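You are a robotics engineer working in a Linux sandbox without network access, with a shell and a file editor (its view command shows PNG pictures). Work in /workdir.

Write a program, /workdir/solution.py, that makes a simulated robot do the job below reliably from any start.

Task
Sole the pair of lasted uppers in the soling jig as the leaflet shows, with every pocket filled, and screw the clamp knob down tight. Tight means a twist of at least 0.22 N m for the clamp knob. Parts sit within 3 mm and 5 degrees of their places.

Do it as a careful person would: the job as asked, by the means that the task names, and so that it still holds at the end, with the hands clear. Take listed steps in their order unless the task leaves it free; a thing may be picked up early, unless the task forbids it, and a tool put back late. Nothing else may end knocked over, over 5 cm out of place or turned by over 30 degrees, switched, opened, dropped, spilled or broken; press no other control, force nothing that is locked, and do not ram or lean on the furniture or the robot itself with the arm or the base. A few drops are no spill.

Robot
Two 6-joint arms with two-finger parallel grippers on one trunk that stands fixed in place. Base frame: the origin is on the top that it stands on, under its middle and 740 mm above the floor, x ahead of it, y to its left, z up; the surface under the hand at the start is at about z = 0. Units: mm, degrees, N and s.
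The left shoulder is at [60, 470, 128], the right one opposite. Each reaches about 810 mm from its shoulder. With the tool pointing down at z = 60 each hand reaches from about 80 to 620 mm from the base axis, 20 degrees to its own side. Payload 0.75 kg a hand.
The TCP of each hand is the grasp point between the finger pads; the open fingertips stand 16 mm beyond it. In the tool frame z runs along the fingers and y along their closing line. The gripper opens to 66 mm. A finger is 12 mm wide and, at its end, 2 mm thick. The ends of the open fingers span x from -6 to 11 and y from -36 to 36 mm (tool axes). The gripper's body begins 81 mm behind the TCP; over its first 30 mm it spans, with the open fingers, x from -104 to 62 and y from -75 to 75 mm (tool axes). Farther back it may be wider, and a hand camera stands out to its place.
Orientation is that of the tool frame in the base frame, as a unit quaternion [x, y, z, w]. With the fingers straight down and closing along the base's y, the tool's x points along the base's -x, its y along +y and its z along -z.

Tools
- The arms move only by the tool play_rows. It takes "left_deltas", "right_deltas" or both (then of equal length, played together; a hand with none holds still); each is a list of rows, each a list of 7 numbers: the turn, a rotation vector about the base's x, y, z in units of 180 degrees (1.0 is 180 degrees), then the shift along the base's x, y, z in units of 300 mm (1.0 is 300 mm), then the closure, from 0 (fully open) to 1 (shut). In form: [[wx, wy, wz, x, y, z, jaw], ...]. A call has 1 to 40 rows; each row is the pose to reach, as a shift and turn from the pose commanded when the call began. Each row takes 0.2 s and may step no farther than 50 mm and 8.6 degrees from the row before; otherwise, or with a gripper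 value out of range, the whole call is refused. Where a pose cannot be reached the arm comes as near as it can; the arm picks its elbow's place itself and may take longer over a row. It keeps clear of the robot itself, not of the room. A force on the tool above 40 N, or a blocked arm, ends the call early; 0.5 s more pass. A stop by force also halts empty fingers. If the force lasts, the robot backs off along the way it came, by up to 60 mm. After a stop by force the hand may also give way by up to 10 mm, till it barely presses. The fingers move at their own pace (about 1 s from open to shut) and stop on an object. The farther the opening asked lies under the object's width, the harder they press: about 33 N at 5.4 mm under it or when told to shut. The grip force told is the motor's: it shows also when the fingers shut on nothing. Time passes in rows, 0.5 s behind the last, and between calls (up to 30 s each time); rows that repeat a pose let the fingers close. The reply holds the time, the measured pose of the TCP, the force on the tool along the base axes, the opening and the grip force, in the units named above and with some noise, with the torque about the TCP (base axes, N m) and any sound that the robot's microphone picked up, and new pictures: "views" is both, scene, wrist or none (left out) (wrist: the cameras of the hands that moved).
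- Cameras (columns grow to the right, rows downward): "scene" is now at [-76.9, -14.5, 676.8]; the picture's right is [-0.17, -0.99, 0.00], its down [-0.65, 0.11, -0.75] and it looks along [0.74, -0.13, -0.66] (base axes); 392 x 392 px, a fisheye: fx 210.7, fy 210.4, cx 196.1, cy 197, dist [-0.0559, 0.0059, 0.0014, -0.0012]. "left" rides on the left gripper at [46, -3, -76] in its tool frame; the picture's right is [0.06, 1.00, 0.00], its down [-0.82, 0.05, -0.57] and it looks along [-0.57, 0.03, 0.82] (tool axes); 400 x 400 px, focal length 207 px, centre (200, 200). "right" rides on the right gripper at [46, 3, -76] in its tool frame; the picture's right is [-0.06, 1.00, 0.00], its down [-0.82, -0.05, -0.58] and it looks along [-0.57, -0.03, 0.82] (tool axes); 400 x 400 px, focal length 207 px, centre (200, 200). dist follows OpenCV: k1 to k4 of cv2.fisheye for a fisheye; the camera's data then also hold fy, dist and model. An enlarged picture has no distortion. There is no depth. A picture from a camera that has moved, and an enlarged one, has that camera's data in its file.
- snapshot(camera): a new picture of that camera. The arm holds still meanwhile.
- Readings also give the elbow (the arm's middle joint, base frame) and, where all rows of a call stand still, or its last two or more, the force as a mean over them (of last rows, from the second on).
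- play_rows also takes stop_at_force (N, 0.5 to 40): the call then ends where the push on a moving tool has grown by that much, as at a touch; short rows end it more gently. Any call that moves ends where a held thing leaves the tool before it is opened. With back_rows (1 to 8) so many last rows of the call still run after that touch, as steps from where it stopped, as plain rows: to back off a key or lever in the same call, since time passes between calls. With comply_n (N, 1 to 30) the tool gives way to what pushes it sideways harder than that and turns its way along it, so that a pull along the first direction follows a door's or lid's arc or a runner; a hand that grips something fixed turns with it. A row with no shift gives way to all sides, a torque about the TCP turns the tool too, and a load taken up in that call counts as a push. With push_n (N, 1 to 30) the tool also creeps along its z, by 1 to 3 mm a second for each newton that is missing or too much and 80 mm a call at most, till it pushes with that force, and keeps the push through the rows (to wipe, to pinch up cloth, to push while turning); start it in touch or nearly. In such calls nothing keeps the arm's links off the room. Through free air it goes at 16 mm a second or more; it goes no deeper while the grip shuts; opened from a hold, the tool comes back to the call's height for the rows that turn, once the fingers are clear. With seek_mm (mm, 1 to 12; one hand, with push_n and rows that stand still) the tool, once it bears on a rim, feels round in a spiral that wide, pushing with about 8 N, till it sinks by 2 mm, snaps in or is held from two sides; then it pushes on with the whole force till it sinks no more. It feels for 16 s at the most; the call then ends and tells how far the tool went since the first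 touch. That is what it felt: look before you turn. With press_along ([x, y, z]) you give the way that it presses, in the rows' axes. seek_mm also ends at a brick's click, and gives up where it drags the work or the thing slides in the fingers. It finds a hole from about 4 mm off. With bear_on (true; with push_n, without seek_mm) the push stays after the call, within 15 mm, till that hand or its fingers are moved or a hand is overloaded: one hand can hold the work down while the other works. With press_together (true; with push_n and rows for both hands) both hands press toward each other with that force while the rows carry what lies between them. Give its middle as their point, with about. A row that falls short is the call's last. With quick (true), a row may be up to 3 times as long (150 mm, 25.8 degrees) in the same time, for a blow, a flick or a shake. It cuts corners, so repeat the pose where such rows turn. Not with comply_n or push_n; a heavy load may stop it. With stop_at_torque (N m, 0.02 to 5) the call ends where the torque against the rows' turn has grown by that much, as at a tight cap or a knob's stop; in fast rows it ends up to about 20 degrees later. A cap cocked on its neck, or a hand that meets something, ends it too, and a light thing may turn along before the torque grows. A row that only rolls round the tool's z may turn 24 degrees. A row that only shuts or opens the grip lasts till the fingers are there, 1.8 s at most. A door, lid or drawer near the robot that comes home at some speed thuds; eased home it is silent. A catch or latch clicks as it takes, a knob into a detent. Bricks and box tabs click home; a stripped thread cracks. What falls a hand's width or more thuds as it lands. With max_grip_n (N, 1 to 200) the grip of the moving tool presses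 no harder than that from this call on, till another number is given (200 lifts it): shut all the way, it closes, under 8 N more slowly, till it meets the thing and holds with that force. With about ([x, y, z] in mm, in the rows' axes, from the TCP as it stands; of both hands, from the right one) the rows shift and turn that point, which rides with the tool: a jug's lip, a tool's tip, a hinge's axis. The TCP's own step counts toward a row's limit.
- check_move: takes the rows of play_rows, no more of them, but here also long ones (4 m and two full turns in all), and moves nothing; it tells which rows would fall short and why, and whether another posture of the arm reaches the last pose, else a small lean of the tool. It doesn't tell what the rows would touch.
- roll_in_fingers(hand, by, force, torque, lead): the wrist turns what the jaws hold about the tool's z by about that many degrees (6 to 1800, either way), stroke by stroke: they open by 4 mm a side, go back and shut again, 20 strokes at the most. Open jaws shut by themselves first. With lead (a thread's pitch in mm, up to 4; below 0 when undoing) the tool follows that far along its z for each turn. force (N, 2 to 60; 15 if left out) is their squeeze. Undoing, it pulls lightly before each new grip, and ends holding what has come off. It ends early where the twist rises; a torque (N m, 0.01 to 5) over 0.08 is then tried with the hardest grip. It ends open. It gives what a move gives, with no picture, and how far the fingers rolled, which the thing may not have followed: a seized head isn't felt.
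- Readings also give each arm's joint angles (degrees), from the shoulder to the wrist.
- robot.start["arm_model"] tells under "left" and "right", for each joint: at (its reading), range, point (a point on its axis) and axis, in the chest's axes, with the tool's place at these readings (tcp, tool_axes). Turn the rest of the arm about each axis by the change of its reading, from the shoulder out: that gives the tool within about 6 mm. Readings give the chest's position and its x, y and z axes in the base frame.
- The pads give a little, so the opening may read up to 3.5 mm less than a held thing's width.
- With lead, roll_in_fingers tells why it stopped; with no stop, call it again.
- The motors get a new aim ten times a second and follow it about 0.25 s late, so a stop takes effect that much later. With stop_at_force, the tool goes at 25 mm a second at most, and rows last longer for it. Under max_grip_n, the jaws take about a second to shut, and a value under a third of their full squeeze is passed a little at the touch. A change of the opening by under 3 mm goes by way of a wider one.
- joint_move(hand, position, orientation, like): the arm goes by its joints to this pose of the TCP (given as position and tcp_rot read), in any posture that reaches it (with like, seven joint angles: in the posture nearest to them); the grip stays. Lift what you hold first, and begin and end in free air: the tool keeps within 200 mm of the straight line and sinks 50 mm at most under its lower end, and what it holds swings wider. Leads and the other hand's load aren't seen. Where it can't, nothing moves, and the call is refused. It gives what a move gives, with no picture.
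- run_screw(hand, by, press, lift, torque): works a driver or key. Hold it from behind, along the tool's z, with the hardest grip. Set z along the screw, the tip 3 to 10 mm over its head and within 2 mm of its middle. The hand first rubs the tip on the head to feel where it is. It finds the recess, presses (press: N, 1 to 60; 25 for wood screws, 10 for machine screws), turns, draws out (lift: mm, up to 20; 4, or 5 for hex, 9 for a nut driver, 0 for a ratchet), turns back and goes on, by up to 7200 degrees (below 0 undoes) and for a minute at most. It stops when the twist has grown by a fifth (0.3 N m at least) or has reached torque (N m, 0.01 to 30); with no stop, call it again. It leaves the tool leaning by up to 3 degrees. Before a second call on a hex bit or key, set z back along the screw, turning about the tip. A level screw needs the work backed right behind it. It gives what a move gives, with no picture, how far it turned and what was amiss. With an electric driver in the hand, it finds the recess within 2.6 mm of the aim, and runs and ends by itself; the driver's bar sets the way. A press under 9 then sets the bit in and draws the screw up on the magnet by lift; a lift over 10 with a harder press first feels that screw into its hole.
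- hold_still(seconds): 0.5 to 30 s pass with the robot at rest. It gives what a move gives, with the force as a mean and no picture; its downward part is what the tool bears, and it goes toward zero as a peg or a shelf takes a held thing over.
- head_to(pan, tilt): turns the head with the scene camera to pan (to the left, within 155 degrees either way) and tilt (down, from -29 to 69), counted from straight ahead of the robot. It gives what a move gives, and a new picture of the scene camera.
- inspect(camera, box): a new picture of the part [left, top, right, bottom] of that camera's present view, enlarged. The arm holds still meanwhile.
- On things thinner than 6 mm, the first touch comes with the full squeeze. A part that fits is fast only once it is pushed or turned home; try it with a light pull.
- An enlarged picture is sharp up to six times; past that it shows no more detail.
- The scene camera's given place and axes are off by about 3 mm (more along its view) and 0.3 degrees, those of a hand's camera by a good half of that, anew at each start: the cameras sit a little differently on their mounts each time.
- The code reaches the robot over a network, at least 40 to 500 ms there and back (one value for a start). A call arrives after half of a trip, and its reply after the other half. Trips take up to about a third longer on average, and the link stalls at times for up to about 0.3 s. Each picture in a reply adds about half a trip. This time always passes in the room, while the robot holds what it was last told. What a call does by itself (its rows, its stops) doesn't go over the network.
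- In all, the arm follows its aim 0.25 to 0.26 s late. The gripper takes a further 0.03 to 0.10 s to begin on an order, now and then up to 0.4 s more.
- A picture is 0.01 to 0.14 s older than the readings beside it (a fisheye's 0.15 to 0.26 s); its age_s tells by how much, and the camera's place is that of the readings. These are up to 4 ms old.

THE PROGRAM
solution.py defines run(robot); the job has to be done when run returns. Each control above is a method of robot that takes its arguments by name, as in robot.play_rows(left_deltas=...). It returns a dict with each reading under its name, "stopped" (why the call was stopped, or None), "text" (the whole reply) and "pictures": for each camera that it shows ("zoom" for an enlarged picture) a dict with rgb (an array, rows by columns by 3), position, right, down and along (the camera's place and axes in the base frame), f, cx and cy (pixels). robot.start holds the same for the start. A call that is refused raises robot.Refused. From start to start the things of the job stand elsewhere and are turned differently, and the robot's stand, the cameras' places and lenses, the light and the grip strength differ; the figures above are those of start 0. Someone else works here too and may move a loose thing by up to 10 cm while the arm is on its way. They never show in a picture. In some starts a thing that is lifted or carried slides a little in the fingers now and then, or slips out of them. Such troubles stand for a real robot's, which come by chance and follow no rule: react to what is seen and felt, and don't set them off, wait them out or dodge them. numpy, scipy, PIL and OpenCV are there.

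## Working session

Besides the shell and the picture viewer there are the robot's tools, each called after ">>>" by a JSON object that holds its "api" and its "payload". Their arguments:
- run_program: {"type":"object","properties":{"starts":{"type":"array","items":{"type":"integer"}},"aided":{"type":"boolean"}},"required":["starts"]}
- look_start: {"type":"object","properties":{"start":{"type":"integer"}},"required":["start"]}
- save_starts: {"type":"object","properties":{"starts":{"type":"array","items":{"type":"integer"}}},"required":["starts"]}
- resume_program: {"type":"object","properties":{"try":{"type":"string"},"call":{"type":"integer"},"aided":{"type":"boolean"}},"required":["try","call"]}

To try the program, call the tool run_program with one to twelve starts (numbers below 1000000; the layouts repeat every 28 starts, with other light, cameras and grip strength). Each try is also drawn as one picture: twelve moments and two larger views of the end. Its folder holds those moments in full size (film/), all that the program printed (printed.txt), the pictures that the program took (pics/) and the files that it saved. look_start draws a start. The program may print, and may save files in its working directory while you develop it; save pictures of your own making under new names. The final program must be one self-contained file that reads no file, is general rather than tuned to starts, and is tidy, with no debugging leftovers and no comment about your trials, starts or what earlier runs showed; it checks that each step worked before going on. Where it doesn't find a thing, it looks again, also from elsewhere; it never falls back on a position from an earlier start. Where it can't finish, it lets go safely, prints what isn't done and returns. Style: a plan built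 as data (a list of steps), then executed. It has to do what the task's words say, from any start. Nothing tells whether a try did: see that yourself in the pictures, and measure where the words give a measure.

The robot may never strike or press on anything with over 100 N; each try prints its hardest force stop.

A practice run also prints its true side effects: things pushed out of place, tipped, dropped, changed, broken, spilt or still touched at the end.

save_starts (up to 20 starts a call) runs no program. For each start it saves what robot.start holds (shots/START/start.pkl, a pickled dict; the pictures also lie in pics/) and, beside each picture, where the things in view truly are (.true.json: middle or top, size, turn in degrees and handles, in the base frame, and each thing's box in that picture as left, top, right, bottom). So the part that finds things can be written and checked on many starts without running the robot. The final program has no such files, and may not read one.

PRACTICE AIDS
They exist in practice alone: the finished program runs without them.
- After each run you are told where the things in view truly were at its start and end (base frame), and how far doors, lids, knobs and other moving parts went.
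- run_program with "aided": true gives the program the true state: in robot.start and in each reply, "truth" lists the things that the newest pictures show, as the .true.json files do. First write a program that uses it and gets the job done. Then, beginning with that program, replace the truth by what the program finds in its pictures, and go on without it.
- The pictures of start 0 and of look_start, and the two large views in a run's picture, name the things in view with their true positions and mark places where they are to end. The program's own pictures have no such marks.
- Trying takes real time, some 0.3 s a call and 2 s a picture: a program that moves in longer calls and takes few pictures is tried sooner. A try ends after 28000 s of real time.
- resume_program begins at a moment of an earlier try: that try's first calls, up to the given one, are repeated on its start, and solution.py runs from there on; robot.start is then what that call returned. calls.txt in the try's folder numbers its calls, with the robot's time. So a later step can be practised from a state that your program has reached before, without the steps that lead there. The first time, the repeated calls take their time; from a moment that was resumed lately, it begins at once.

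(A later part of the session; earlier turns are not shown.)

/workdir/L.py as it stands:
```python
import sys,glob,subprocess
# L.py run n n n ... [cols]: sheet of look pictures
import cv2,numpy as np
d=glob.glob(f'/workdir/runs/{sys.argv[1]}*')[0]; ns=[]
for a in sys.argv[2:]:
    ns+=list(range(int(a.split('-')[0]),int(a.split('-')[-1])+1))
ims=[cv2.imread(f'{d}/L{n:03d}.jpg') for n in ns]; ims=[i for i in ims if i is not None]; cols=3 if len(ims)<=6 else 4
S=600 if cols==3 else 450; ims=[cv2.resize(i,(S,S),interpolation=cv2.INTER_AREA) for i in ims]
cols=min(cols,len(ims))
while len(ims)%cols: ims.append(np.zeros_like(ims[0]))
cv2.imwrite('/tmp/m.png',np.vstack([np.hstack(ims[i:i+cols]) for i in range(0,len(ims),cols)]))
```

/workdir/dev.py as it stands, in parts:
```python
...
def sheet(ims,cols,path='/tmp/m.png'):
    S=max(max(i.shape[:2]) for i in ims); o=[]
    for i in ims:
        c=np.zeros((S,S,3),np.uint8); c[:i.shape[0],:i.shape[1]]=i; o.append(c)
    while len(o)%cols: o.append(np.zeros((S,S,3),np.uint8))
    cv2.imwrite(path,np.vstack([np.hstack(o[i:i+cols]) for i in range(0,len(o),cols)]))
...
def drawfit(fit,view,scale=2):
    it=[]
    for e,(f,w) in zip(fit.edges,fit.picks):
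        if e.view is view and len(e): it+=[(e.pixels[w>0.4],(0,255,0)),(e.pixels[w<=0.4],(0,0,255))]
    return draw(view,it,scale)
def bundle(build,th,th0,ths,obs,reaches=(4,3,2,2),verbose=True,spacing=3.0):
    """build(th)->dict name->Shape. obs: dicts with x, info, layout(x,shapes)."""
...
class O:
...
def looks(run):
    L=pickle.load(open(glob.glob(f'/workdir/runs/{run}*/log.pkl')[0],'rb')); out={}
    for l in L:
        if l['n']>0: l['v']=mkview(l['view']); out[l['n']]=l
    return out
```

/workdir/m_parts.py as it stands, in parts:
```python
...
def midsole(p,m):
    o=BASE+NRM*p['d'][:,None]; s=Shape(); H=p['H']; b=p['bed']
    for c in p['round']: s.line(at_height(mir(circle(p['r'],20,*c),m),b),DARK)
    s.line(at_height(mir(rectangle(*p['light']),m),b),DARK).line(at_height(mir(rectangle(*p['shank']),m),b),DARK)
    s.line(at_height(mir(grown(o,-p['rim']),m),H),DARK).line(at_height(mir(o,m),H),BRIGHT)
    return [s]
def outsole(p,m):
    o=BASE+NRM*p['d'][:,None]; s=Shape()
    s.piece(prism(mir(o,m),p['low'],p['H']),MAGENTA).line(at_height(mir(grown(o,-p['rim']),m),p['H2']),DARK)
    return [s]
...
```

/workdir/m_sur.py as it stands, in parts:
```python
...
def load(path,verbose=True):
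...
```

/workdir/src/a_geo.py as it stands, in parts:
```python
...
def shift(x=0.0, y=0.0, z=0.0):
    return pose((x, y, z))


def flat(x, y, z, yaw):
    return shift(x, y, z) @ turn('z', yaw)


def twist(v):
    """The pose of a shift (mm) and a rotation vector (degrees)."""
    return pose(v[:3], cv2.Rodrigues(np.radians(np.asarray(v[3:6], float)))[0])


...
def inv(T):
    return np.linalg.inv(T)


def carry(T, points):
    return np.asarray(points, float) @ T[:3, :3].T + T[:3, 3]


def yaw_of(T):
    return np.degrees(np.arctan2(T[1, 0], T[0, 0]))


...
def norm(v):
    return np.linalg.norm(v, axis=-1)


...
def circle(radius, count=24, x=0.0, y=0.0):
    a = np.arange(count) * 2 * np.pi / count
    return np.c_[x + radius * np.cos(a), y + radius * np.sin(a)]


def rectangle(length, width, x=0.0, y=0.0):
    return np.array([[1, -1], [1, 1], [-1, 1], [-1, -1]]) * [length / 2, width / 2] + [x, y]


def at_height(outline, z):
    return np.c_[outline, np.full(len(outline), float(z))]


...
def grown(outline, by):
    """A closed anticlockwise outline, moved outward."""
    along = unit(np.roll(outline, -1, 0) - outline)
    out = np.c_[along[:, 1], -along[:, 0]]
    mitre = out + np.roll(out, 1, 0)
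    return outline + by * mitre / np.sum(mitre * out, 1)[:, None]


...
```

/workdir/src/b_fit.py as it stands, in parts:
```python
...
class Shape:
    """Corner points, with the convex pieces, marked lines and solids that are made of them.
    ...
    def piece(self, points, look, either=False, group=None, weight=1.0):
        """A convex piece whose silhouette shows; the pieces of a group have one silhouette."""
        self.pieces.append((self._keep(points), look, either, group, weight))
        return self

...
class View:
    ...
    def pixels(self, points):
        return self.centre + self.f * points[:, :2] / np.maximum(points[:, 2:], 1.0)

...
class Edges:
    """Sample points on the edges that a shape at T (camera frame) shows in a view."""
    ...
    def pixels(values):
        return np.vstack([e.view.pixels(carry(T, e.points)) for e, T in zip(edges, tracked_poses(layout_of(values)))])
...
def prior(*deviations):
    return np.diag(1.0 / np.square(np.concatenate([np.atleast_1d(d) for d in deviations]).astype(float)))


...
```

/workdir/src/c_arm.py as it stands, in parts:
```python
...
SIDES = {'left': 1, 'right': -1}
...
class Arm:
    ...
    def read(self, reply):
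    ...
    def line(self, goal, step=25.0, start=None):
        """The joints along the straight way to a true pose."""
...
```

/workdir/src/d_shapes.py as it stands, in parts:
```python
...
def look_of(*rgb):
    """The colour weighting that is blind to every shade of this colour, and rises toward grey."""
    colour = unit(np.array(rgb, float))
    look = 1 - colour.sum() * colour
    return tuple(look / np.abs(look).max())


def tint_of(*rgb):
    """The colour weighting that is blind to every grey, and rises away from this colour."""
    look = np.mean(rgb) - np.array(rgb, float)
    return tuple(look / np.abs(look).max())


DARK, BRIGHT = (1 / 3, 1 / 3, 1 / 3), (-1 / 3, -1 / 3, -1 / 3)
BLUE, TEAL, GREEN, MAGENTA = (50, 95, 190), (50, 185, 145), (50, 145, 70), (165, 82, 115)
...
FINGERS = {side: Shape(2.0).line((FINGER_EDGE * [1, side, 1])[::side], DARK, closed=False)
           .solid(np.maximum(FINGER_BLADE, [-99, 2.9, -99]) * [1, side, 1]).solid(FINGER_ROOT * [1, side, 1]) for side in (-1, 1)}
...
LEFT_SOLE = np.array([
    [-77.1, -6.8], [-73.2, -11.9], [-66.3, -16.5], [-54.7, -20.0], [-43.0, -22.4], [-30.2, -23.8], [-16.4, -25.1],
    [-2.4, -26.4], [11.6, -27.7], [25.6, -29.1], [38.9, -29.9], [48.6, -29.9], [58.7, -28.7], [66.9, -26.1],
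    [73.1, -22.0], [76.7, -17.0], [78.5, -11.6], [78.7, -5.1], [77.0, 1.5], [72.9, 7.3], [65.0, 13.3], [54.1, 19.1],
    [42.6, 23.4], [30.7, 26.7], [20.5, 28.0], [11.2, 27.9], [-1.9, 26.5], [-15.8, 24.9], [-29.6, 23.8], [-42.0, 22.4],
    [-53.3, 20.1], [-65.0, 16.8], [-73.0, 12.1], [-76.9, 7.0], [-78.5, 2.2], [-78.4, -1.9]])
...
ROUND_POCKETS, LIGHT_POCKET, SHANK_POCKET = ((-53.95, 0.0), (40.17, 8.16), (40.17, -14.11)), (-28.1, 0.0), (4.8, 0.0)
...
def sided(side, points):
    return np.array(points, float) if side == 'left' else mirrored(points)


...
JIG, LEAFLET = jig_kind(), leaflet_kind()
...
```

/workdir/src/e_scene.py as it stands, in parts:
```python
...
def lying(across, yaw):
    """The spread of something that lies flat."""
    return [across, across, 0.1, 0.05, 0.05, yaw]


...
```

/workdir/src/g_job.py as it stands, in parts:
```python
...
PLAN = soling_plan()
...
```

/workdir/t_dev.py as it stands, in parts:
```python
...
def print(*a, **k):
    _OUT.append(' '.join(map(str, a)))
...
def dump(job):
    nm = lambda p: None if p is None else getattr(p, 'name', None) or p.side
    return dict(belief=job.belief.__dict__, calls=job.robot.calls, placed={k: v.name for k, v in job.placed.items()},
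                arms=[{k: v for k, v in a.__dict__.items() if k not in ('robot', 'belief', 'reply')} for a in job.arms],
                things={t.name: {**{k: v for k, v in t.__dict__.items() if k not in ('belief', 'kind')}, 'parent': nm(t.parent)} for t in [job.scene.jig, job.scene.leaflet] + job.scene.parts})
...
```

>>> {"api": "run_program", "payload": {"starts": [0,5,17,11]}}

```text
start 0: the program ran to its end; ended at 830 s after 380 calls; force stops 0; side effects: none; picture: runs/017_start0/film.png
truly, at the start (base frame, mm): left outsole middle [169.0, 303.0, 5.0], turned -84.0 degrees; left midsole middle [506.0, 463.0, 11.0], turned 36.0 degrees; lasted left upper middle [311.0, 294.0, 41.0], turned 77.0 degrees; cushion pad middle [191.0, -60.0, 5.0], turned -138.0 degrees; cushion pad middle [321.0, 474.0, 5.0], turned -79.0 degrees; heel light middle [445.0, 204.0, 5.0], turned 13.0 degrees; arch shank middle [292.0, 429.0, 5.0], turned 92.0 degrees; press cap middle [174.0, 69.0, 9.0], turned -106.0 degrees; right outsole middle [348.0, -154.0, 5.0], turned 8.0 degrees; right midsole middle [381.0, -260.0, 11.0], turned 15.0 degrees; lasted right upper middle [319.0, -397.0, 41.0], turned -4.0 degrees; cushion pad middle [232.0, -40.0, 5.0], turned -152.0 degrees; cushion pad middle [250.0, -296.0, 5.0], turned 46.0 degrees; heel light middle [233.0, -208.0, 5.0], turned 122.0 degrees; arch shank middle [271.0, -474.0, 5.0], turned -98.0 degrees; press cap middle [125.0, -168.0, 9.0], turned 60.0 degrees
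truly, at the end (base frame, mm): left outsole middle [363.0, 91.0, 17.0], turned 0.0 degrees; left midsole middle [363.0, 91.0, 27.0], turned 1.0 degrees; lasted left upper middle [311.0, 294.0, 41.0], turned 77.0 degrees; heel light middle [335.0, 92.0, 27.0], turned 1.0 degrees; arch shank middle [368.0, 92.0, 27.0], turned 1.0 degrees; press cap middle [174.0, 69.0, 9.0], turned -106.0 degrees; right outsole middle [363.0, -31.0, 17.0], turned 0.0 degrees; right midsole middle [364.0, -31.0, 27.0], turned 0.0 degrees; lasted right upper middle [319.0, -397.0, 41.0], turned -4.0 degrees; cushion pad middle [250.0, -296.0, 5.0], turned 46.0 degrees; heel light middle [262.0, -183.0, 5.0], turned 45.0 degrees; arch shank middle [369.0, -33.0, 27.0], turned 180.0 degrees; press cap middle [125.0, -168.0, 9.0], turned 60.0 degrees; press bar middle [575.0, -226.0, 6.0], turned -160.0 degrees; clamp knob middle [225.0, -148.0, 9.0], turned 78.0 degrees; left cavity frame middle [388.0, -789.0, 14.0], turned -90.0 degrees
nk: the arch shank is not where it should be
left heel light: the left midsole is not where it should be
right heel light: the right midsole is not where it should be
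right heel light: the right midsole is not where it should be
right heel light: the right midsole is not where it should be
right heel light: the right midsole is not where it should be
right heel light: the right midsole is not where it should be
right heel light: the right midsole is not where it should be
Not done: right heel light, left heel pad, left outer pad, left inner pad, right heel pad, right outer pad, right inner pad, left upper, right upper, left cap, right cap, press bar, clamp knob
END calls 380 t 830.0 real 921

start 5: the program ran to its end; ended at 725 s after 345 calls; force stops 0; side effects: none; picture: runs/017_start5/film.png
truly, at the start (base frame, mm): left outsole middle [432.0, 189.0, 5.0], turned 2.0 degrees; left midsole middle [448.0, 334.0, 11.0], turned -3.0 degrees; lasted left upper middle [502.0, 467.0, 41.0], turned 148.0 degrees; cushion pad middle [273.0, -79.0, 5.0], turned 105.0 degrees; cushion pad middle [296.0, 247.0, 5.0], turned 27.0 degrees; cushion pad middle [321.0, 157.0, 5.0], turned -59.0 degrees; heel light middle [266.0, 137.0, 5.0], turned 117.0 degrees; arch shank middle [352.0, 399.0, 5.0], turned 174.0 degrees; press cap middle [267.0, 345.0, 9.0], turned 155.0 degrees; right outsole middle [412.0, -210.0, 5.0], turned -178.0 degrees; right midsole middle [574.0, -318.0, 11.0], turned 17.0 degrees; lasted right upper middle [423.0, -505.0, 41.0], turned -45.0 degrees; cushion pad middle [251.0, -137.0, 5.0], turned 81.0 degrees; cushion pad middle [224.0, -242.0, 5.0], turned -35.0 degrees; heel light middle [179.0, -344.0, 5.0], turned 28.0 degrees; press cap middle [155.0, -60.0, 9.0], turned -33.0 degrees
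truly, at the end (base frame, mm): left outsole middle [413.0, 41.0, 17.0], turned 0.0 degrees; left midsole middle [413.0, 41.0, 27.0], turned 0.0 degrees; lasted left upper middle [502.0, 467.0, 41.0], turned 148.0 degrees; heel light middle [231.0, 177.0, 5.0], turned 135.0 degrees; arch shank middle [418.0, 42.0, 27.0], turned 0.0 degrees; press cap middle [267.0, 345.0, 9.0], turned 155.0 degrees; right outsole middle [412.0, -81.0, 17.0], turned 0.0 degrees; right midsole middle [411.0, -81.0, 27.0], turned -1.0 degrees; lasted right upper middle [423.0, -505.0, 41.0], turned -45.0 degrees; cushion pad middle [224.0, -242.0, 5.0], turned -35.0 degrees; cushion pad middle [392.0, -345.0, 5.0], turned 133.0 degrees; heel light middle [179.0, -344.0, 5.0], turned 28.0 degrees; arch shank middle [416.0, -82.0, 27.0], turned -1.0 degrees; press cap middle [155.0, -60.0, 9.0], turned -33.0 degrees; press bar middle [584.0, -464.0, 6.0], turned 122.0 degrees; clamp knob middle [94.0, -280.0, 9.0], turned -130.0 degrees
left arch shank: the left midsole is not where it should be
left heel light: the left midsole is not where it should be
left heel light: the left midsole is not where it should be
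left heel light: the left midsole is not where it should be
left heel light: the left midsole is not where it should be
left heel light: the left midsole is not where it should be
left heel light: the left midsole is not where it should be
Not done: left heel light, right heel light, left heel pad, left outer pad, left inner pad, right heel pad, right outer pad, right inner pad, left upper, right upper, left cap, right cap, press bar, clamp knob
END calls 345 t 725.4 real 836

start 17: the program ran to its end; ended at 905 s after 400 calls; force stops 0; side effects: none; picture: runs/017_start17/film.png
truly, at the start (base frame, mm): left outsole middle [387.0, 224.0, 5.0], turned 0.0 degrees; left midsole middle [322.0, 319.0, 11.0], turned -177.0 degrees; lasted left upper middle [578.0, 414.0, 41.0], turned 81.0 degrees; cushion pad middle [219.0, 218.0, 5.0], turned -57.0 degrees; cushion pad middle [358.0, 405.0, 5.0], turned -102.0 degrees; heel light middle [345.0, 450.0, 5.0], turned 117.0 degrees; arch shank middle [259.0, 423.0, 5.0], turned 121.0 degrees; press cap middle [95.0, 299.0, 9.0], turned -17.0 degrees; right outsole middle [304.0, -432.0, 5.0], turned 150.0 degrees; right midsole middle [336.0, -223.0, 11.0], turned 9.0 degrees; lasted right upper middle [580.0, -304.0, 41.0], turned -18.0 degrees; cushion pad middle [224.0, 29.0, 5.0], turned -65.0 degrees; heel light middle [188.0, -103.0, 5.0], turned 145.0 degrees; arch shank middle [98.0, -319.0, 5.0], turned -113.0 degrees; press cap middle [102.0, -175.0, 9.0], turned -178.0 degrees; press bar middle [519.0, -458.0, 6.0], turned -119.0 degrees
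truly, at the end (base frame, mm): left outsole middle [363.0, 90.0, 17.0], turned 0.0 degrees; left midsole middle [363.0, 90.0, 27.0], turned 1.0 degrees; lasted left upper middle [578.0, 414.0, 41.0], turned 81.0 degrees; cushion pad middle [230.0, 178.0, 5.0], turned 23.0 degrees; heel light middle [335.0, 90.0, 27.0], turned -179.0 degrees; arch shank middle [368.0, 91.0, 27.0], turned 1.0 degrees; press cap middle [95.0, 299.0, 9.0], turned -17.0 degrees; right outsole middle [363.0, -30.0, 17.0], turned 0.0 degrees; right midsole middle [363.0, -30.0, 27.0], turned -1.0 degrees; lasted right upper middle [580.0, -304.0, 41.0], turned -18.0 degrees; cushion pad middle [166.0, -25.0, 5.0], turned -165.0 degrees; cushion pad middle [215.0, -242.0, 5.0], turned -23.0 degrees; cushion pad middle [224.0, 29.0, 5.0], turned -65.0 degrees; heel light middle [335.0, -31.0, 27.0], turned -1.0 degrees; arch shank middle [368.0, -31.0, 27.0], turned -1.0 degrees; press cap middle [102.0, -175.0, 9.0], turned -178.0 degrees
right outsole: the right outsole is not where it should be
left heel light: the left midsole is not where it should be
left heel pad: the left midsole is not where it should be
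left heel pad: the left midsole is not where it should be
left heel pad: the left midsole is not where it should be
left heel pad: the left midsole is not where it should be
left heel pad: the left midsole is not where it should be
left heel pad: the left midsole is not where it should be
Not done: left heel pad, left outer pad, left inner pad, right heel pad, right outer pad, right inner pad, left upper, right upper, left cap, right cap, press bar, clamp knob
END calls 400 t 904.4 real 989

start 11: the program ran to its end; ended at 247 s after 90 calls; force stops 0; side effects: none; picture: runs/017_start11/film.png
truly, at the start (base frame, mm): left outsole middle [396.0, 86.0, 5.0], turned 180.0 degrees; left midsole middle [494.0, 204.0, 11.0], turned 168.0 degrees; lasted left upper middle [287.0, 230.0, 41.0], turned -100.0 degrees; cushion pad middle [302.0, 428.0, 5.0], turned -166.0 degrees; heel light middle [233.0, -27.0, 5.0], turned 132.0 degrees; arch shank middle [81.0, 201.0, 5.0], turned 92.0 degrees; press cap middle [52.0, 107.0, 9.0], turned 26.0 degrees; right outsole middle [381.0, -243.0, 5.0], turned 1.0 degrees; right midsole middle [354.0, -344.0, 11.0], turned 4.0 degrees; lasted right upper middle [459.0, -521.0, 41.0], turned 108.0 degrees; cushion pad middle [257.0, -407.0, 5.0], turned 5.0 degrees; cushion pad middle [237.0, -292.0, 5.0], turned -72.0 degrees; heel light middle [25.0, -305.0, 5.0], turned -88.0 degrees; arch shank middle [48.0, -199.0, 5.0], turned 139.0 degrees; press cap middle [260.0, -475.0, 9.0], turned 24.0 degrees; press bar middle [591.0, -434.0, 6.0], turned -39.0 degrees
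truly, at the end (base frame, mm): left outsole middle [396.0, 86.0, 5.0], turned 180.0 degrees; left midsole middle [494.0, 204.0, 11.0], turned 168.0 degrees; lasted left upper middle [287.0, 230.0, 41.0], turned -100.0 degrees; cushion pad middle [302.0, 428.0, 5.0], turned -166.0 degrees; cushion pad middle [458.0, 413.0, 5.0], turned 43.0 degrees; arch shank middle [81.0, 201.0, 5.0], turned 92.0 degrees; press cap middle [52.0, 107.0, 9.0], turned 26.0 degrees; right outsole middle [381.0, -243.0, 5.0], turned 1.0 degrees; right midsole middle [354.0, -344.0, 11.0], turned 4.0 degrees; lasted right upper middle [459.0, -521.0, 41.0], turned 108.0 degrees; cushion pad middle [257.0, -407.0, 5.0], turned 5.0 degrees; cushion pad middle [237.0, -292.0, 5.0], turned -72.0 degrees; heel light middle [25.0, -305.0, 5.0], turned -88.0 degrees; arch shank middle [48.0, -199.0, 5.0], turned 139.0 degrees; press cap middle [260.0, -475.0, 9.0], turned 24.0 degrees; press bar middle [591.0, -434.0, 6.0], turned -39.0 degrees
left outsole: the left outsole is not where it should be
left outsole: the left outsole is not where it should be
left outsole: the left outsole is not where it should be
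left outsole: the left outsole is not where it should be
left outsole: the left outsole is not where it should be
left outsole: the left outsole is not where it should be
t done: left outsole, right outsole, left midsole, right midsole, left arch shank, right arch shank, left heel light, right heel light, left heel pad, left outer pad, left inner pad, right heel pad, right outer pad, right inner pad, left upper, right upper, left cap, right cap, press bar, clamp knob
END calls 90 t 246.9 real 338
```

```bash
cd /workdir && grep -A24 "== left arch shank" runs/017_start5/out.txt | head -30; grep -A12 "== left heel light" runs/017_start5/out.txt | head -14; tail -22 runs/017_start11/out.txt | head -12
```

```text
== left arch shank call 134 t 305
  choice arch shank 5 [350. 396.] left cost 2.9 w 34 lean 0 
  L50 rch shank 5:0.85/67 sur 0.6 arm [-0.1 -0.1 -0. ] own [-1.   0.7  0.   0.   0.   0.5]
  L51 rch shank 5:0.92/99 sur 1.1 arm [-0.1 -0.2  0.1] own [-0.2  0.2  0.   0.   0.   0. ]
  gap 0.0 -> 32.6 33.2N z 24.2 F [-0.15  0.61 -3.8 ]
  L52 rch shank 5:0.47/107 t midsole 2:0.68/320 sur 4.4 arm [-0.2 -0.7 -0.5] own [ 0.5 -0.3 -0.6 -0.3  0.5  0.2]
  L53 rch shank 5:0.41/191 t midsole 2:0.50/374 sur 3.4 arm [ 0.  -0.1 -0.3] own [-0.3  0.1  0.9  0.8 -0.4 -0.1]
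  L54 rch shank 5:0.90/194 t midsole 2:0.51/369 sur 6.5 arm [ 0.  -0.1 -0.3] own [ 2.3  0.1  1.4  1.1 -4.5  0. ]
  L55 rch shank 5:0.88/161 t midsole 2:0.43/344 sur 2.5 arm [ 0.1 -0.4 -0.2] own [ 0.2 -0.  -0.3  0.3  0.5 -0. ]
  L56 rch shank 5:0.88/161 t midsole 2:0.43/344 sur 2.5 arm [ 0.1 -0.4 -0.2] own [ 0.2 -0.  -0.3  0.3  0.5 -0. ]
left arch shank: the left midsole is not where it should be
  gap 42.8 -> 43.0 0.1N z 19.1 F [ 1.22 -1.08  8.75]
== left arch shank call 163 t 353
  choice arch shank 4 [230. 179.] left cost 3.0 w 34 lean 6 
  L57 rch shank 4:0.92/67 sur 1.5 arm [ 0.1 -0.   0.4] own [ 0.1 -0.2  0.  -0.  -0.  -0.2]
  L58 rch shank 4:0.87/96 sur 2.8 arm [ 0.5 -0.3  0.3] own [-0.2  0.1 -0.  -0.   0.   0.1]
  gap 0.0 -> 32.7 32.8N z 19.9 F [-1.25  0.43  4.71]
  L59 rch shank 4:0.76/109 t midsole 2:0.68/332 sur 4.0 arm [-0.1 -0.8 -0.1] own [ 0.7 -0.2 -0.9 -0.1 -4.3 -0.3]
  L60 rch shank 4:0.88/197 t midsole 2:0.60/355 sur 3.5 arm [-0.  -0.4 -0.5] own [-0.   0.   0.1 -0.3  0.7 -0. ]
  L61 rch shank 4:0.76/197 t midsole 2:0.59/364 sur 5.7 arm [-0.7  0.3 -0.1] own [ 0.  -0.  -0.   0.2  0.1  0.1]
   miss [ 0.3 -0.3  8.5 -0.5 -0.7 -0.5] proud 2.7 [-5.4  4.9  7.1]
  gap 38.8 -> 39.1 0.0N z 49.2 F [ 2.65 -1.56 10.37]
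  L62 rch shank 4:0.94/61 sur 2.5 arm [-0.4 -0.2 -0.1] own [-0.  -0.1  2.4  0.8 -0.   0.3]
   rests [-0.  -0.1  2.4  0.8 -0.   0.3]
== right arch shank call 181 t 394
  choice arch shank 5 [ 430. -354.] right cost 2.8 w 34 lean 0 
  L63 rch shank 5:0.90/65 sur 1.5 arm [0.3 0.1 0.5] own [-0.1 -0.7  0.  -0.   0.  -0.2]
  L64 rch shank 5:0.89/95 sur 1.8 arm [0.4 0.  0.3] own [ 0.  -0.  -0.1 -0.  -0.   0.1]
  gap 0.0 -> 32.8 32.8N z 21.8 F [-4.22 -1.12  2.82]
  L65 rch shank 5:0.76/102 t midsole 3:0.78/316 sur 3.6 arm [-0.2 -0.1  0.2] own [ 0.1 -0.   0.4  0.5 -5.   0.3]
== left heel light call 200 t 425
  choice heel light 7 [264. 136.] left cost 3.4 w 18 lean 12 
  L69 eel light 7:0.93/66 sur 3.0 arm [0.8 0.1 0.7] own [ 1.4  0.3  0.  -0.   0.  -0.3]
  L70 eel light 7:0.88/84 sur 1.6 arm [ 0.2 -0.3  0.2] own [-0.1 -0.2  0.   0.   0.  -0.1]
  gap 0.0 -> 16.7 32.6N z 21.8 F [ 1.1  -3.4   6.84]
  L71 eel light 7:0.63/91 t midsole 2:0.72/365 sur 6.4 arm [ 2.1 -0.6 -0.3] own [-0.7 -0.3 -0.1  0.3  0.   0.1]
  L72 eel light 7:0.74/164 t midsole 2:0.43/341 sur 4.2 arm [ 0.1 -0.4 -0.3] own [ 0.   0.  -0.4 -0.4  1.6 -0.5]
  L73 eel light 7:0.74/164 t midsole 2:0.43/341 sur 4.2 arm [ 0.1 -0.4 -0.3] own [ 0.   0.  -0.4 -0.4  1.6 -0.5]
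left heel light: the left midsole is not where it should be
  gap 26.8 -> 25.8 0.1N z 18.8 F [-2.11  2.21 13.49]
== left heel light call 225 t 470
  choice heel light 6 [230. 180.] left cost 3.4 w 18 lean 12 
  L74 eel light 6:0.92/67 sur 1.7 arm [ 0.3 -0.3  0.1] own [ 1.1 -0.2  0.  -0.  -0.  -0.3]
  L75 eel light 6:0.90/84 sur 1.0 arm [ 0.1 -0.1  0.3] own [ 0.   0.   0.1 -0.  -0.   0.1]
== left outsole call 53 t 130
  choice left outsole 0 [394.  87.] left cost 13.5 w 3 lean 0 
  L15 t outsole 0:0.31/182 sur 2.6 arm [ 1.2 -0.1  1.2] own [ 1.6 -1.7  0.  -0.  -0.   0.9]
  L16 t outsole 0:0.31/182 sur 2.6 arm [ 1.2 -0.1  1.2] own [ 1.6 -1.7  0.  -0.  -0.   0.9]
left outsole: the left outsole is not where it should be
== left outsole call 64 t 159
  choice left outsole 0 [394.  87.] left cost 13.5 w 3 lean 0 
  L17 t outsole 0:0.29/185 sur 2.6 arm [ 1.1 -0.3  1.2] own [ 1.5 -1.6  0.   0.  -0.   0.7]
  L18 t outsole 0:0.29/185 sur 2.6 arm [ 1.1 -0.3  1.2] own [ 1.5 -1.6  0.   0.  -0.   0.7]
left outsole: the left outsole is not where it should be
== left outsole call 75 t 190
  choice left outsole 0 [394.  87.] left cost 13.5 w 3 lean 0 
```

```bash
cd /workdir && python L.py 017_start5 52-55 71-72 && cp /tmp/m.png /tmp/m1.png && python L.py 017_start11 15 && cp /tmp/m.png /tmp/m2.png
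```

```text
(no output)
```

View /tmp/m1.png

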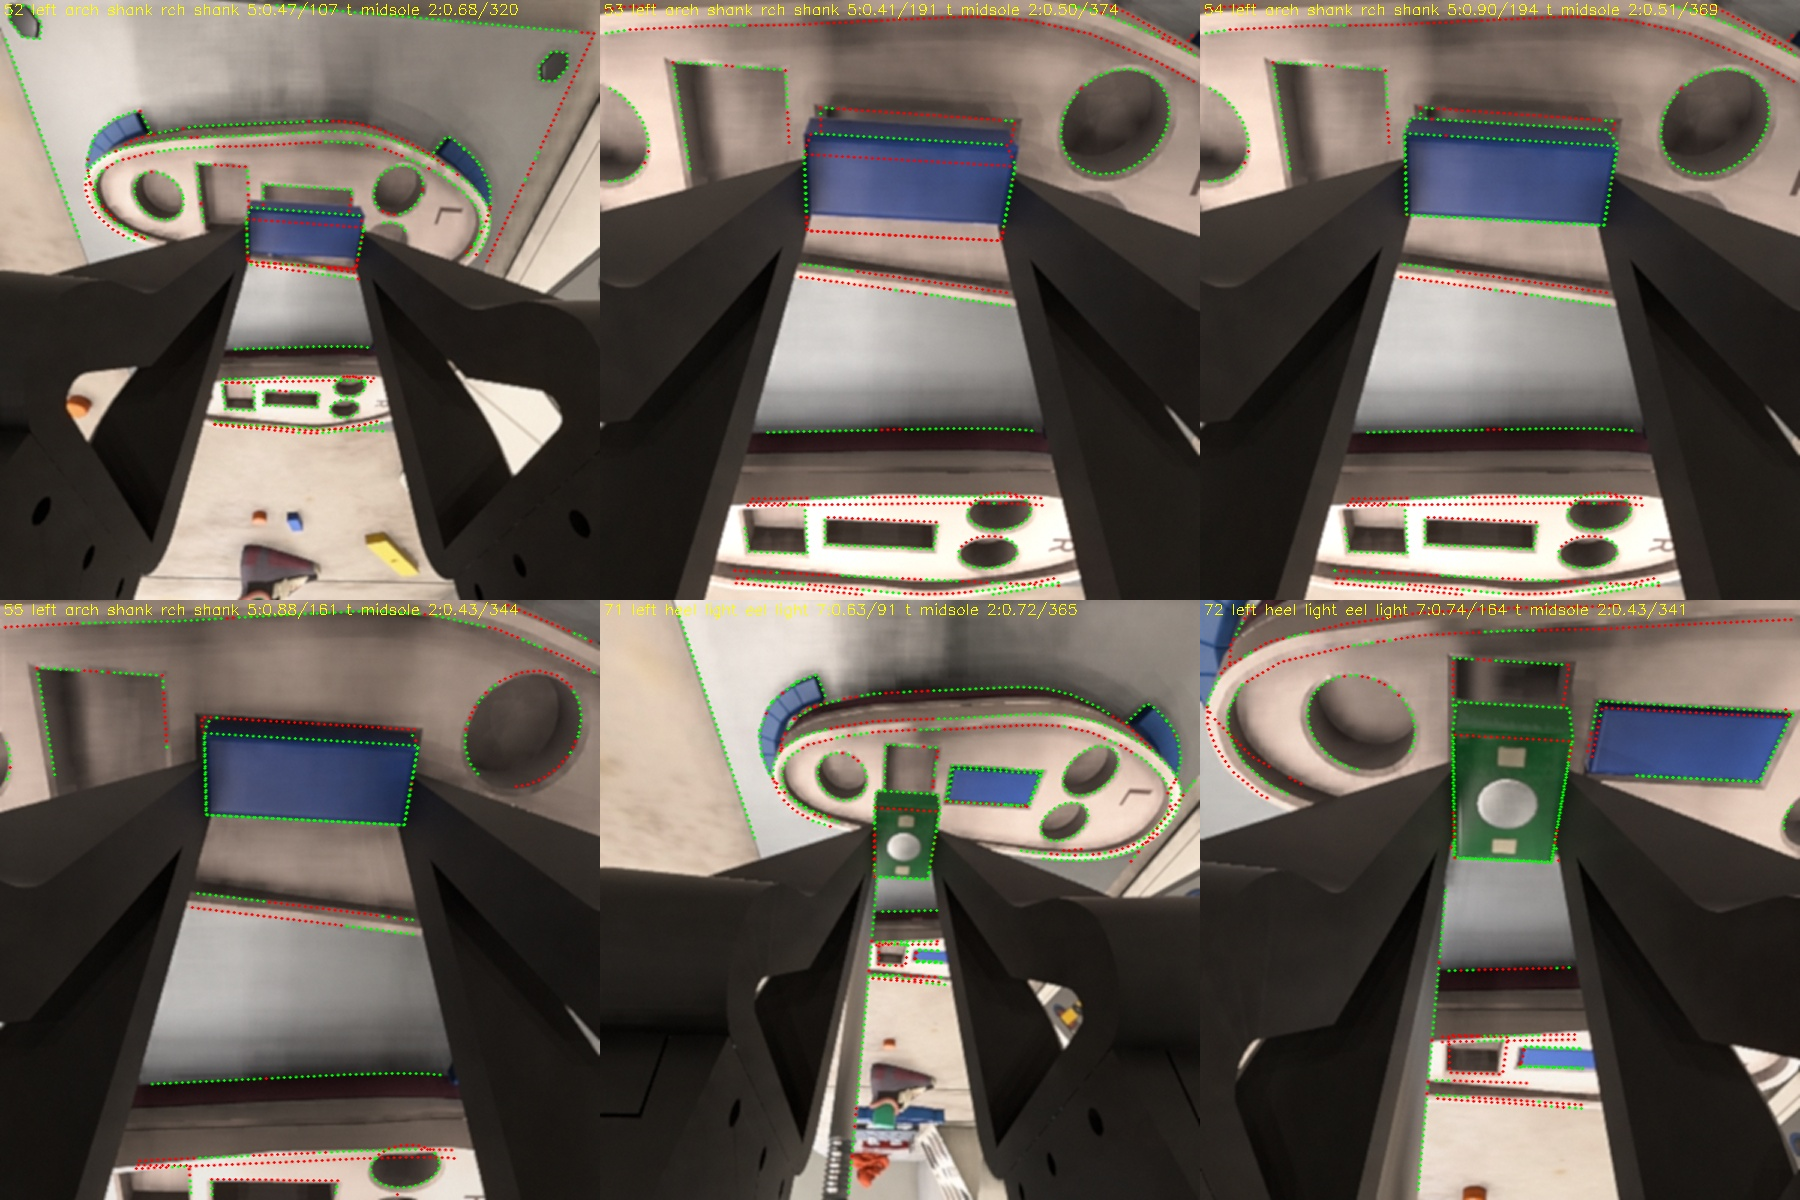

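View /tmp/m2.png

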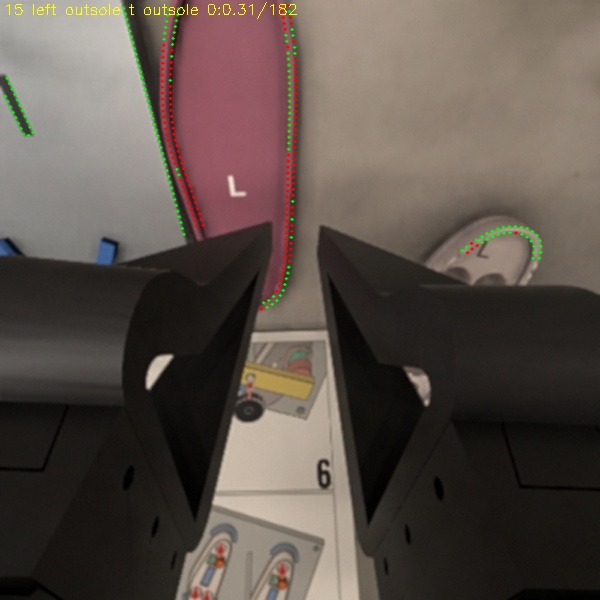

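```bash
cd /workdir && python - <<'E'
import json,glob,collections
S=collections.defaultdict(set)
for f in glob.glob('shots/*/pics/*.true.json'):
    d=json.load(open(f)); d=d if isinstance(d,list) else d.get('things',d)
    for t in d: S[t['name']].add(tuple(t.get('size',[]))+(t.get('centre',[0,0,0])[2],))
for k,v in S.items():
    if len(k)<22: print(k,sorted(v)[:3],len(v))
print(t)
E
grep -hE "miss|rests|== " runs/017_start{0,17}/out.txt | awk '/==/{n=$2" "$3" "$4; next}{print n,$0}' | cut -c1-100
```

```text
left outsole [(159.0, 61.0, 9.0, 5.0)] 1
left midsole [(159.0, 60.0, 23.0, 11.0)] 1
lasted left upper [(151.0, 51.0, 82.0, 41.0)] 1
cushion pad [(18.0, 18.0, 10.0, 5.0)] 1
heel light [(18.0, 26.0, 10.0, 5.0)] 1
arch shank [(34.0, 14.0, 10.0, 5.0)] 1
press cap [(49.0, 28.0, 18.0, 9.0)] 1
right outsole [(160.0, 61.0, 9.0, 5.0)] 1
right midsole [(159.0, 60.0, 23.0, 11.0)] 1
lasted right upper [(151.0, 51.0, 82.0, 41.0)] 1
press bar [(156.0, 28.0, 12.0, 6.0)] 1
clamp knob [(36.0, 36.0, 18.0, 9.0)] 1
soling leaflet [(420.0, 193.0, 265.0, 133.0)] 1
{'name': 'press bar', 'centre': [560.0, -499.0, 6.0], 'size': [156.0, 28.0, 12.0], 'yaw': -175.0, 'tilt': 0, 'foot_top_z': [0.0, 12.0]}
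left outsole call    miss [ 0.1 -0.4  2.1 -0.  -0.8  0. ] proud 3.2 [ 4.3 -5.5 17.2]
left outsole call    rests [-0.2 -0.3  1.4  0.5 -0.8  0. ]
right outsole call    miss [ 0.5  0.4  1.3 -0.2 -0.4 -0.2] proud 1.9 [-2.5 -1.6 11. ]
right outsole call    rests [-0.1 -0.3  0.9 -1.9 -0.6 -0. ]
left midsole call    miss [ 0.6  0.5 -0.8 -0.1  0.1  0. ] proud -0.7 [ 1.9 -1.6  9.9]
left midsole call    rests [-0.1  0.8 -0.2 -1.1  0.  -0.2]
right midsole call    miss [ 1.2  0.8 -1.3  0.  -0.4 -0.3] proud -0.7 [ 3.7  5.8 10.5]
right midsole call    rests [ 0.4  0.3 -0.9 -0.3 -0.5 -0.3]
left arch shank    miss [ 0.6 -0.   6.4  0.   0.7 -0.2] proud 0.5 [ 2.5 -2.3 12.2]
left arch shank    rests [ 0.4 -0.1  3.8  1.5  1.1 -0.4]
right arch shank    miss [ 0.5 -0.7  5.2  0.5  0.1  0.4] proud -0.9 [ 1.9  2.8 10. ]
right arch shank    rests [-0.2  0.5  4.1 -1.1 -1.4 -0.7]
left heel light    miss [ 0.7 -0.8  7.4 -1.3 -0.7 -0.1] proud 1.7 [ 2.  -2.1 16. ]
left heel light    rests [-0.3 -0.2  2.6  0.7 -0.6 -0. ]
left outsole call    miss [ 0.3 -0.8  1.7  0.2 -1.  -0. ] proud 3.2 [-2.  -0.5 13.9]
left outsole call    rests [-0.2 -0.3  1.2  0.4 -0.6  0. ]
right outsole call    miss [ 0.7  0.6  1.   0.7 -0.4 -0.1] proud 1.7 [-6.1 -7.7 11.2]
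right outsole call    rests [ 0.1  0.5  1.2  0.5 -0.8 -0.2]
left midsole call    miss [ 0.6  0.8 -1.   0.2  0.6  0.1] proud -0.3 [ 5.2 -4.3 10.7]
left midsole call    rests [ 0.2  0.3 -0.4 -0.9  0.9 -0.1]
right midsole call    miss [ 0.7  0.3 -1.2  0.4 -0.4  0.5] proud -0.6 [ 2.5  5.3 11.2]
right midsole call    rests [ 0.1 -0.8 -1.   0.8 -0.5 -0.1]
left arch shank    miss [ 0.6 -1.1  9.3 -2.1  0.1  0.1] proud 3.5 [-1.1  1.2 10.7]
left arch shank    rests [-0.1 -0.1  3.8  1.3  0.1 -0.4]
right arch shank    miss [-0.  -0.8  3.7 -0.4  0.3 -0.3] proud -2.2 [ 5.2  9.7 15. ]
right arch shank    rests [-0.1 -0.1  4.   0.  -1.  -0.5]
left heel light    miss [ 1.1 -1.9  9.9 -3.7 -1.6 -0.5] proud 4.9 [-3.8  4.2 13.4]
left heel light    miss [ 1.3 -1.8 10.3 -1.9 -1.1 -0. ] proud 4.8 [-3.3  4.3 13.6]
left heel light    miss [ 1.6 -1.9 10.9 -1.  -0.8  0.3] proud 5.2 [-2.9  2.2 13.9]
left heel light    rests [-0.1 -0.4  2.2  1.2 -0.   0.6]
right heel light    miss [-0.5 -0.9  5.  -0.5 -0.   0.3] proud -1.0 [ 1.6 -0.8 13.4]
right heel light    rests [ 0.  -0.1  3.8  0.7  0.  -0.3]
```

```bash
cd /workdir && cat >> dev.py <<'E'
KIND={k.name:k for k in [JIG,LEAFLET]+[s.kind for s in PLAN if s.kind]}
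def crop(l,name,T=None,half=40,out=450,dots=True):
    k=KIND[l['things'][name][0]]; T=l['things'][name][1] if T is None else T; v=l['v']; C=inv(l['cam'])@T
    c=v.pixels(carry(C,[k.middle+[0,0,k.height*.7]]))[0]; h=half*v.f/C[2,3]; s=out/(2*h)
    M=np.array([[s,0,out/2-s*c[0]],[0,s,out/2-s*c[1]]]); im=cv2.warpAffine(np.clip(v.rgb[...,::-1],0,255).astype(np.uint8),M,(out,out),flags=cv2.INTER_CUBIC)
    if dots:
        for sh in k.shapes:
            for u in Edges(v,sh,C,[],max(1.5,9/s)).pixels: cv2.circle(im,tuple(np.round((M[:,:2]@u+M[:,2])*16).astype(int)),14,(0,255,255),-1,cv2.LINE_AA,4)
    cv2.putText(im,f"{l['n']} {l['step']}",(3,14),0,.5,(0,255,0)); return im
E
cat > /tmp/o.py <<'E'
exec(open('dev.py').read())
L=looks('017_start17'); ims=[]
last={}
for n,l in L.items(): last[l['step']]=l
for st,mid,cen in (('left arch shank','left midsole 2',SHANK_POCKET),('right arch shank','right midsole 3',SHANK_POCKET),('left heel light','left midsole 2',LIGHT_POCKET),('right heel light','right midsole 3',LIGHT_POCKET)):
    l=last[st]; name=l['focus'][0]
    ims.append(crop(l,name,l['things'][mid][1]@shift(*cen,7),24))
    ims.append(crop(L[l['n']-1],name,None,24))
sheet(ims[::2]+ims[1::2],4)
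E
python /tmp/o.py
```

```text
(no output)
```

View /tmp/m.png

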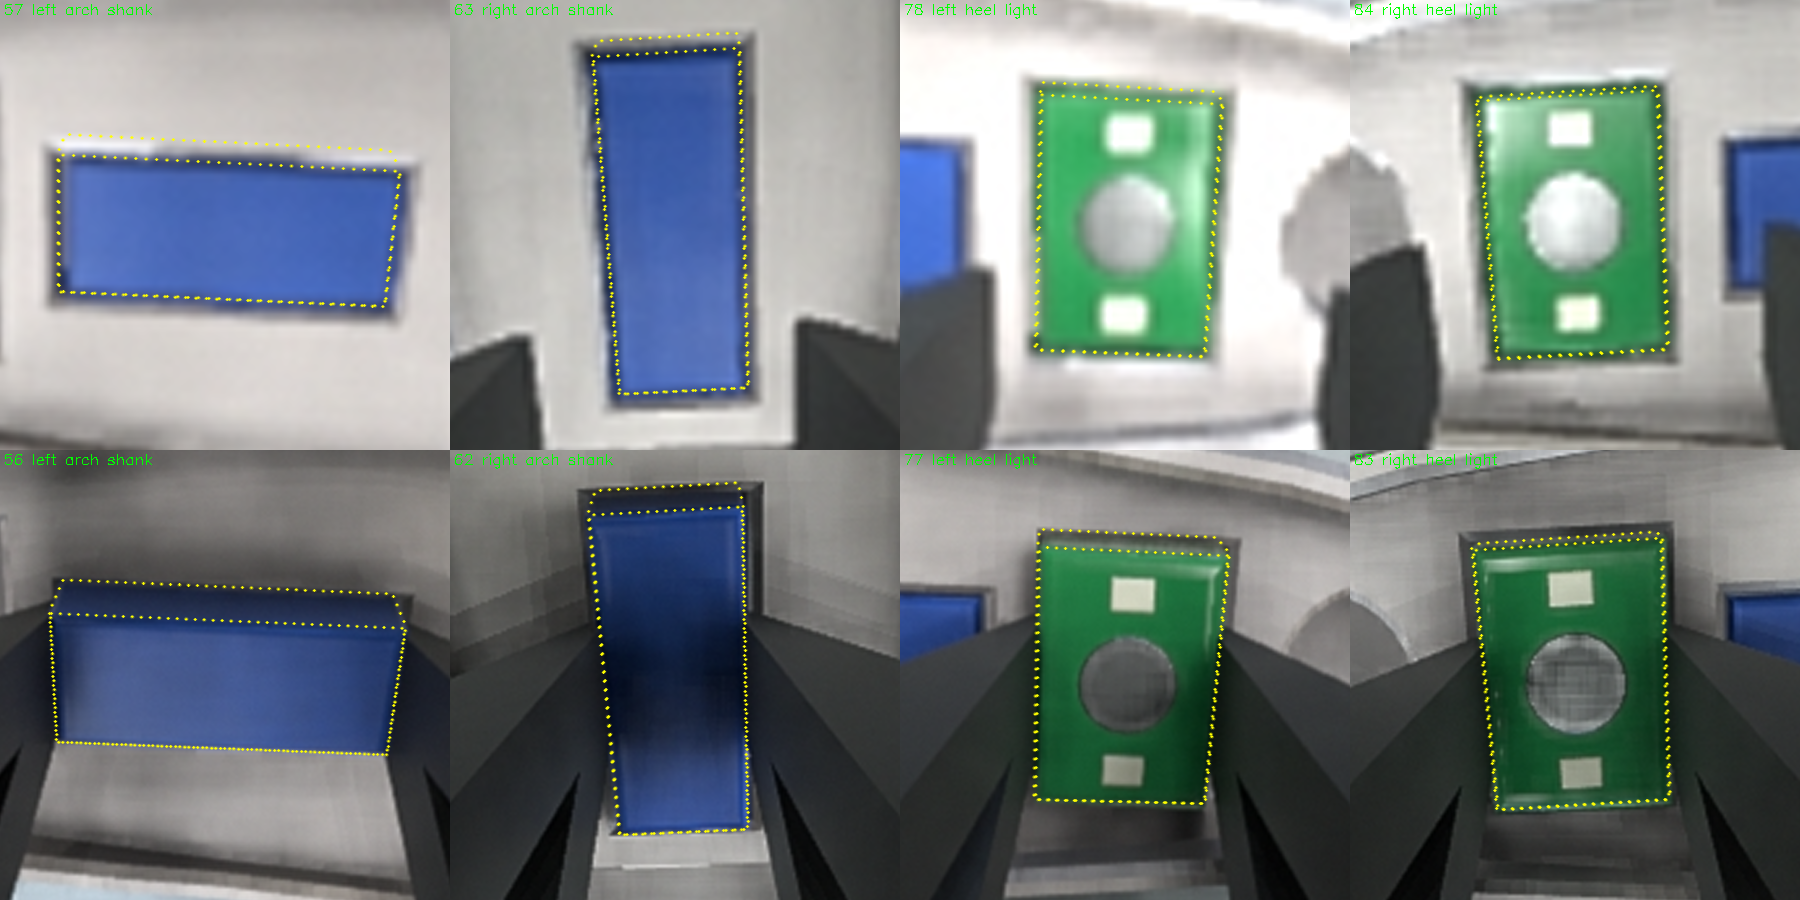

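```bash
cd /workdir && cat > m_ref.py <<'E'
exec(open('dev.py').read())
def collect(runs,want,pred):
    """looks in which a thing whose kind name contains want lies still"""
    out=[]
    for r in runs:
        for n,l in looks(r).items():
            for name,(k,T) in l['things'].items():
                if want in k and pred(l,name,T):
                    C=inv(l['cam'])@T; u=l['v'].pixels(carry(C,[KIND[k].middle]))[0]
                    if 0<C[2,3]<300 and np.all(np.abs(u-l['v'].size/2)<170): out.append((l,name,k,T))
    return out
def mkobs(l,name,k,T,key,Tn,spread):
    v=l['v']; J=l['things']['jig'][1]; side=l['side']; M=inv(l['cam'])@l['tool']
    others=[(KIND[kk],TT) for nn,(kk,TT) in l['things'].items() if nn not in (name,'jig','leaflet') and norm(TT[:2,3]-T[:2,3])<140]
    def layout(x,S):
        B=inv(l['cam']@twist(x[:6])); out=[(v,s,B@Tn@twist(x[6:12]),True) for s in S[key]] if isinstance(S.get(key),list) else [(v,S[n],B@Tn@twist(x[6:12]),True) for n in S if n.startswith(key)]
        out+=[(v,s,B@J,True) for s in JIG.shapes]+[(v,s,B@TT,False) for kk,TT in others for s in kk.shapes]
        return out+[(v,FINGERS[s],M@shift(y=s*l['gap']/2),False) for s in(-1,1)]
    return dict(x=np.zeros(12),info=prior([.7,.7,.7,.15,.15,.15],spread),layout=layout,l=l)
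def show(obs,idx):
    sheet([cv2.resize(drawfit(O(obs[i]),obs[i]['l']['v'],1.5),(450,450),interpolation=cv2.INTER_AREA) for i in idx],4)
def level(T,z): return flat(T[0,3],T[1,3],z,yaw_of(T))
E
cat > /tmp/o.py <<'E'
exec(open('m_ref.py').read())
runs=['016_start0','016_start5','017_start0','017_start17','017_start5']
which=sys.argv[1]
obs=[]
tab=collect(runs,which,lambda l,n,T:abs(T[2,3])<.5 and l['focus'][0]==n and not l['step'].startswith('tour'))
tour=collect(runs,which,lambda l,n,T:l['step']=='tour right '+which and T[2,3]>5)
print(len(tab),len(tour))
for l,n,k,T in tab: obs.append(mkobs(l,n,k,T,k.split()[0]+'T',level(T,0),lying(1.5,1)))
for l,n,k,T in tour[::2]: obs.append(mkobs(l,n,k,T,k.split()[0]+'S',level(T,12+l['things']['jig'][1][2,3]),lying(1,1)))
def build(t):
    S={}
    for side in SIDES:
        for key,z in(('T',0),('S',t[0])):
            g=lambda by,h:at_height(sided(side,grown(LEFT_SOLE,by)),h+z)
            if which=='outsole':
                sh=Shape(.5).piece(np.vstack([g(t[1],t[2]),g(t[3],t[4])]),look_of(*MAGENTA),weight=.6).piece(np.vstack([g(t[5],t[6]),g(t[7],t[8])]),tint_of(*MAGENTA),weight=.6).line(g(t[9],t[10]),DARK,weight=.3)
            else:
                sh=Shape(-.3)
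                for p in [circle(t[1],20,*c) for c in ROUND_POCKETS]+[rectangle(t[2],t[3],*LIGHT_POCKET),rectangle(t[4],t[5],*SHANK_POCKET)]: sh.line(at_height(sided(side,p),t[6]+z),DARK)
                sh.line(g(t[7],t[8]),DARK,weight=.3).line(g(t[9],t[10]),BRIGHT,weight=.5)
            S[side+key]=sh
    return S
if which=='outsole': th=np.array([0,.94,.8,.94,8.5,.94,.8,.94,8.5,-1.8,6.6]); ths=[.01]+[1.5]*10
else: th=np.array([3.5,9.55,19.1,26.9,34.9,15,17,-3.17,22.8,0,22.8]); ths=[1]+[1]*10
t,sd=bundle(build,th,th,ths,obs,(3,2,2),spacing=5)
print(t,sd,sep='\n'); print(np.array([o['score'] for o in obs]))
pickle.dump(t,open(f'/tmp/{which}.pkl','wb'))
show(obs,[1,3,5,7,len(tab)+1,len(tab)+4,len(tab)+8,len(tab)+12]); import shutil; shutil.copy('/tmp/m.png',f'/tmp/{which}.png')
E
(python /tmp/o.py outsole > /tmp/a.txt 2>&1 & sleep 5; python /tmp/o.py midsole > /tmp/b.txt 2>&1; wait); cat /tmp/a.txt /tmp/b.txt
```

```text
23 49
reach 3 rms 0.383 score 0.722 step 0.74
reach 2 rms 0.373 score 0.726 step 0.69
reach 2 rms 0.373 score 0.726 step 0.13
[ 0.    1.54  1.6   1.41  7.92  0.66  0.44  1.29  8.38 -1.49  6.44]
[0.01 0.14 0.34 0.05 0.17 0.15 0.42 0.04 0.17 0.05 0.18]
[0.76 0.8  0.77 0.83 0.76 0.74 0.88 0.89 0.77 0.8  0.78 0.85 0.82 0.77 0.81 0.04 0.05 0.8  0.85 0.75 0.73 0.89 0.91 0.71 0.68 0.68 0.78 0.72 0.73 0.74 0.67 0.74 0.78 0.79 0.72 0.63 0.6  0.6  0.69
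 0.66 0.68 0.76 0.69 0.73 0.76 0.76 0.75 0.74]
17 73
reach 3 rms 0.349 score 0.795 step 1.72
reach 2 rms 0.34 score 0.797 step 0.05
reach 2 rms 0.341 score 0.796 step 0.04
[ 3.15  9.59 19.19 27.05 35.31 15.37 16.35 -2.66 21.04 -0.11 22.87]
[0.2  0.02 0.05 0.06 0.08 0.05 0.19 0.03 0.21 0.03 0.2 ]
[0.89 0.04 0.05 0.93 0.83 0.91 0.89 0.91 0.9  0.93 0.87 0.93 0.89 0.93 0.84 0.91 0.93 0.83 0.87 0.75 0.88 0.79 0.82 0.78 0.87 0.77 0.92 0.85 0.74 0.81 0.85 0.65 0.79 0.73 0.79 0.75 0.87 0.76 0.91
 0.82 0.75 0.78 0.81 0.61 0.75 0.69 0.77 0.8  0.87 0.76 0.87 0.83 0.75 0.87]
```

```bash
cd /workdir && python -c "
import cv2,numpy as np
cv2.imwrite('/tmp/m.png',np.vstack([cv2.imread('/tmp/outsole.png')[450:],cv2.imread('/tmp/midsole.png')[450:]]))"
```

```text
(no output)
```

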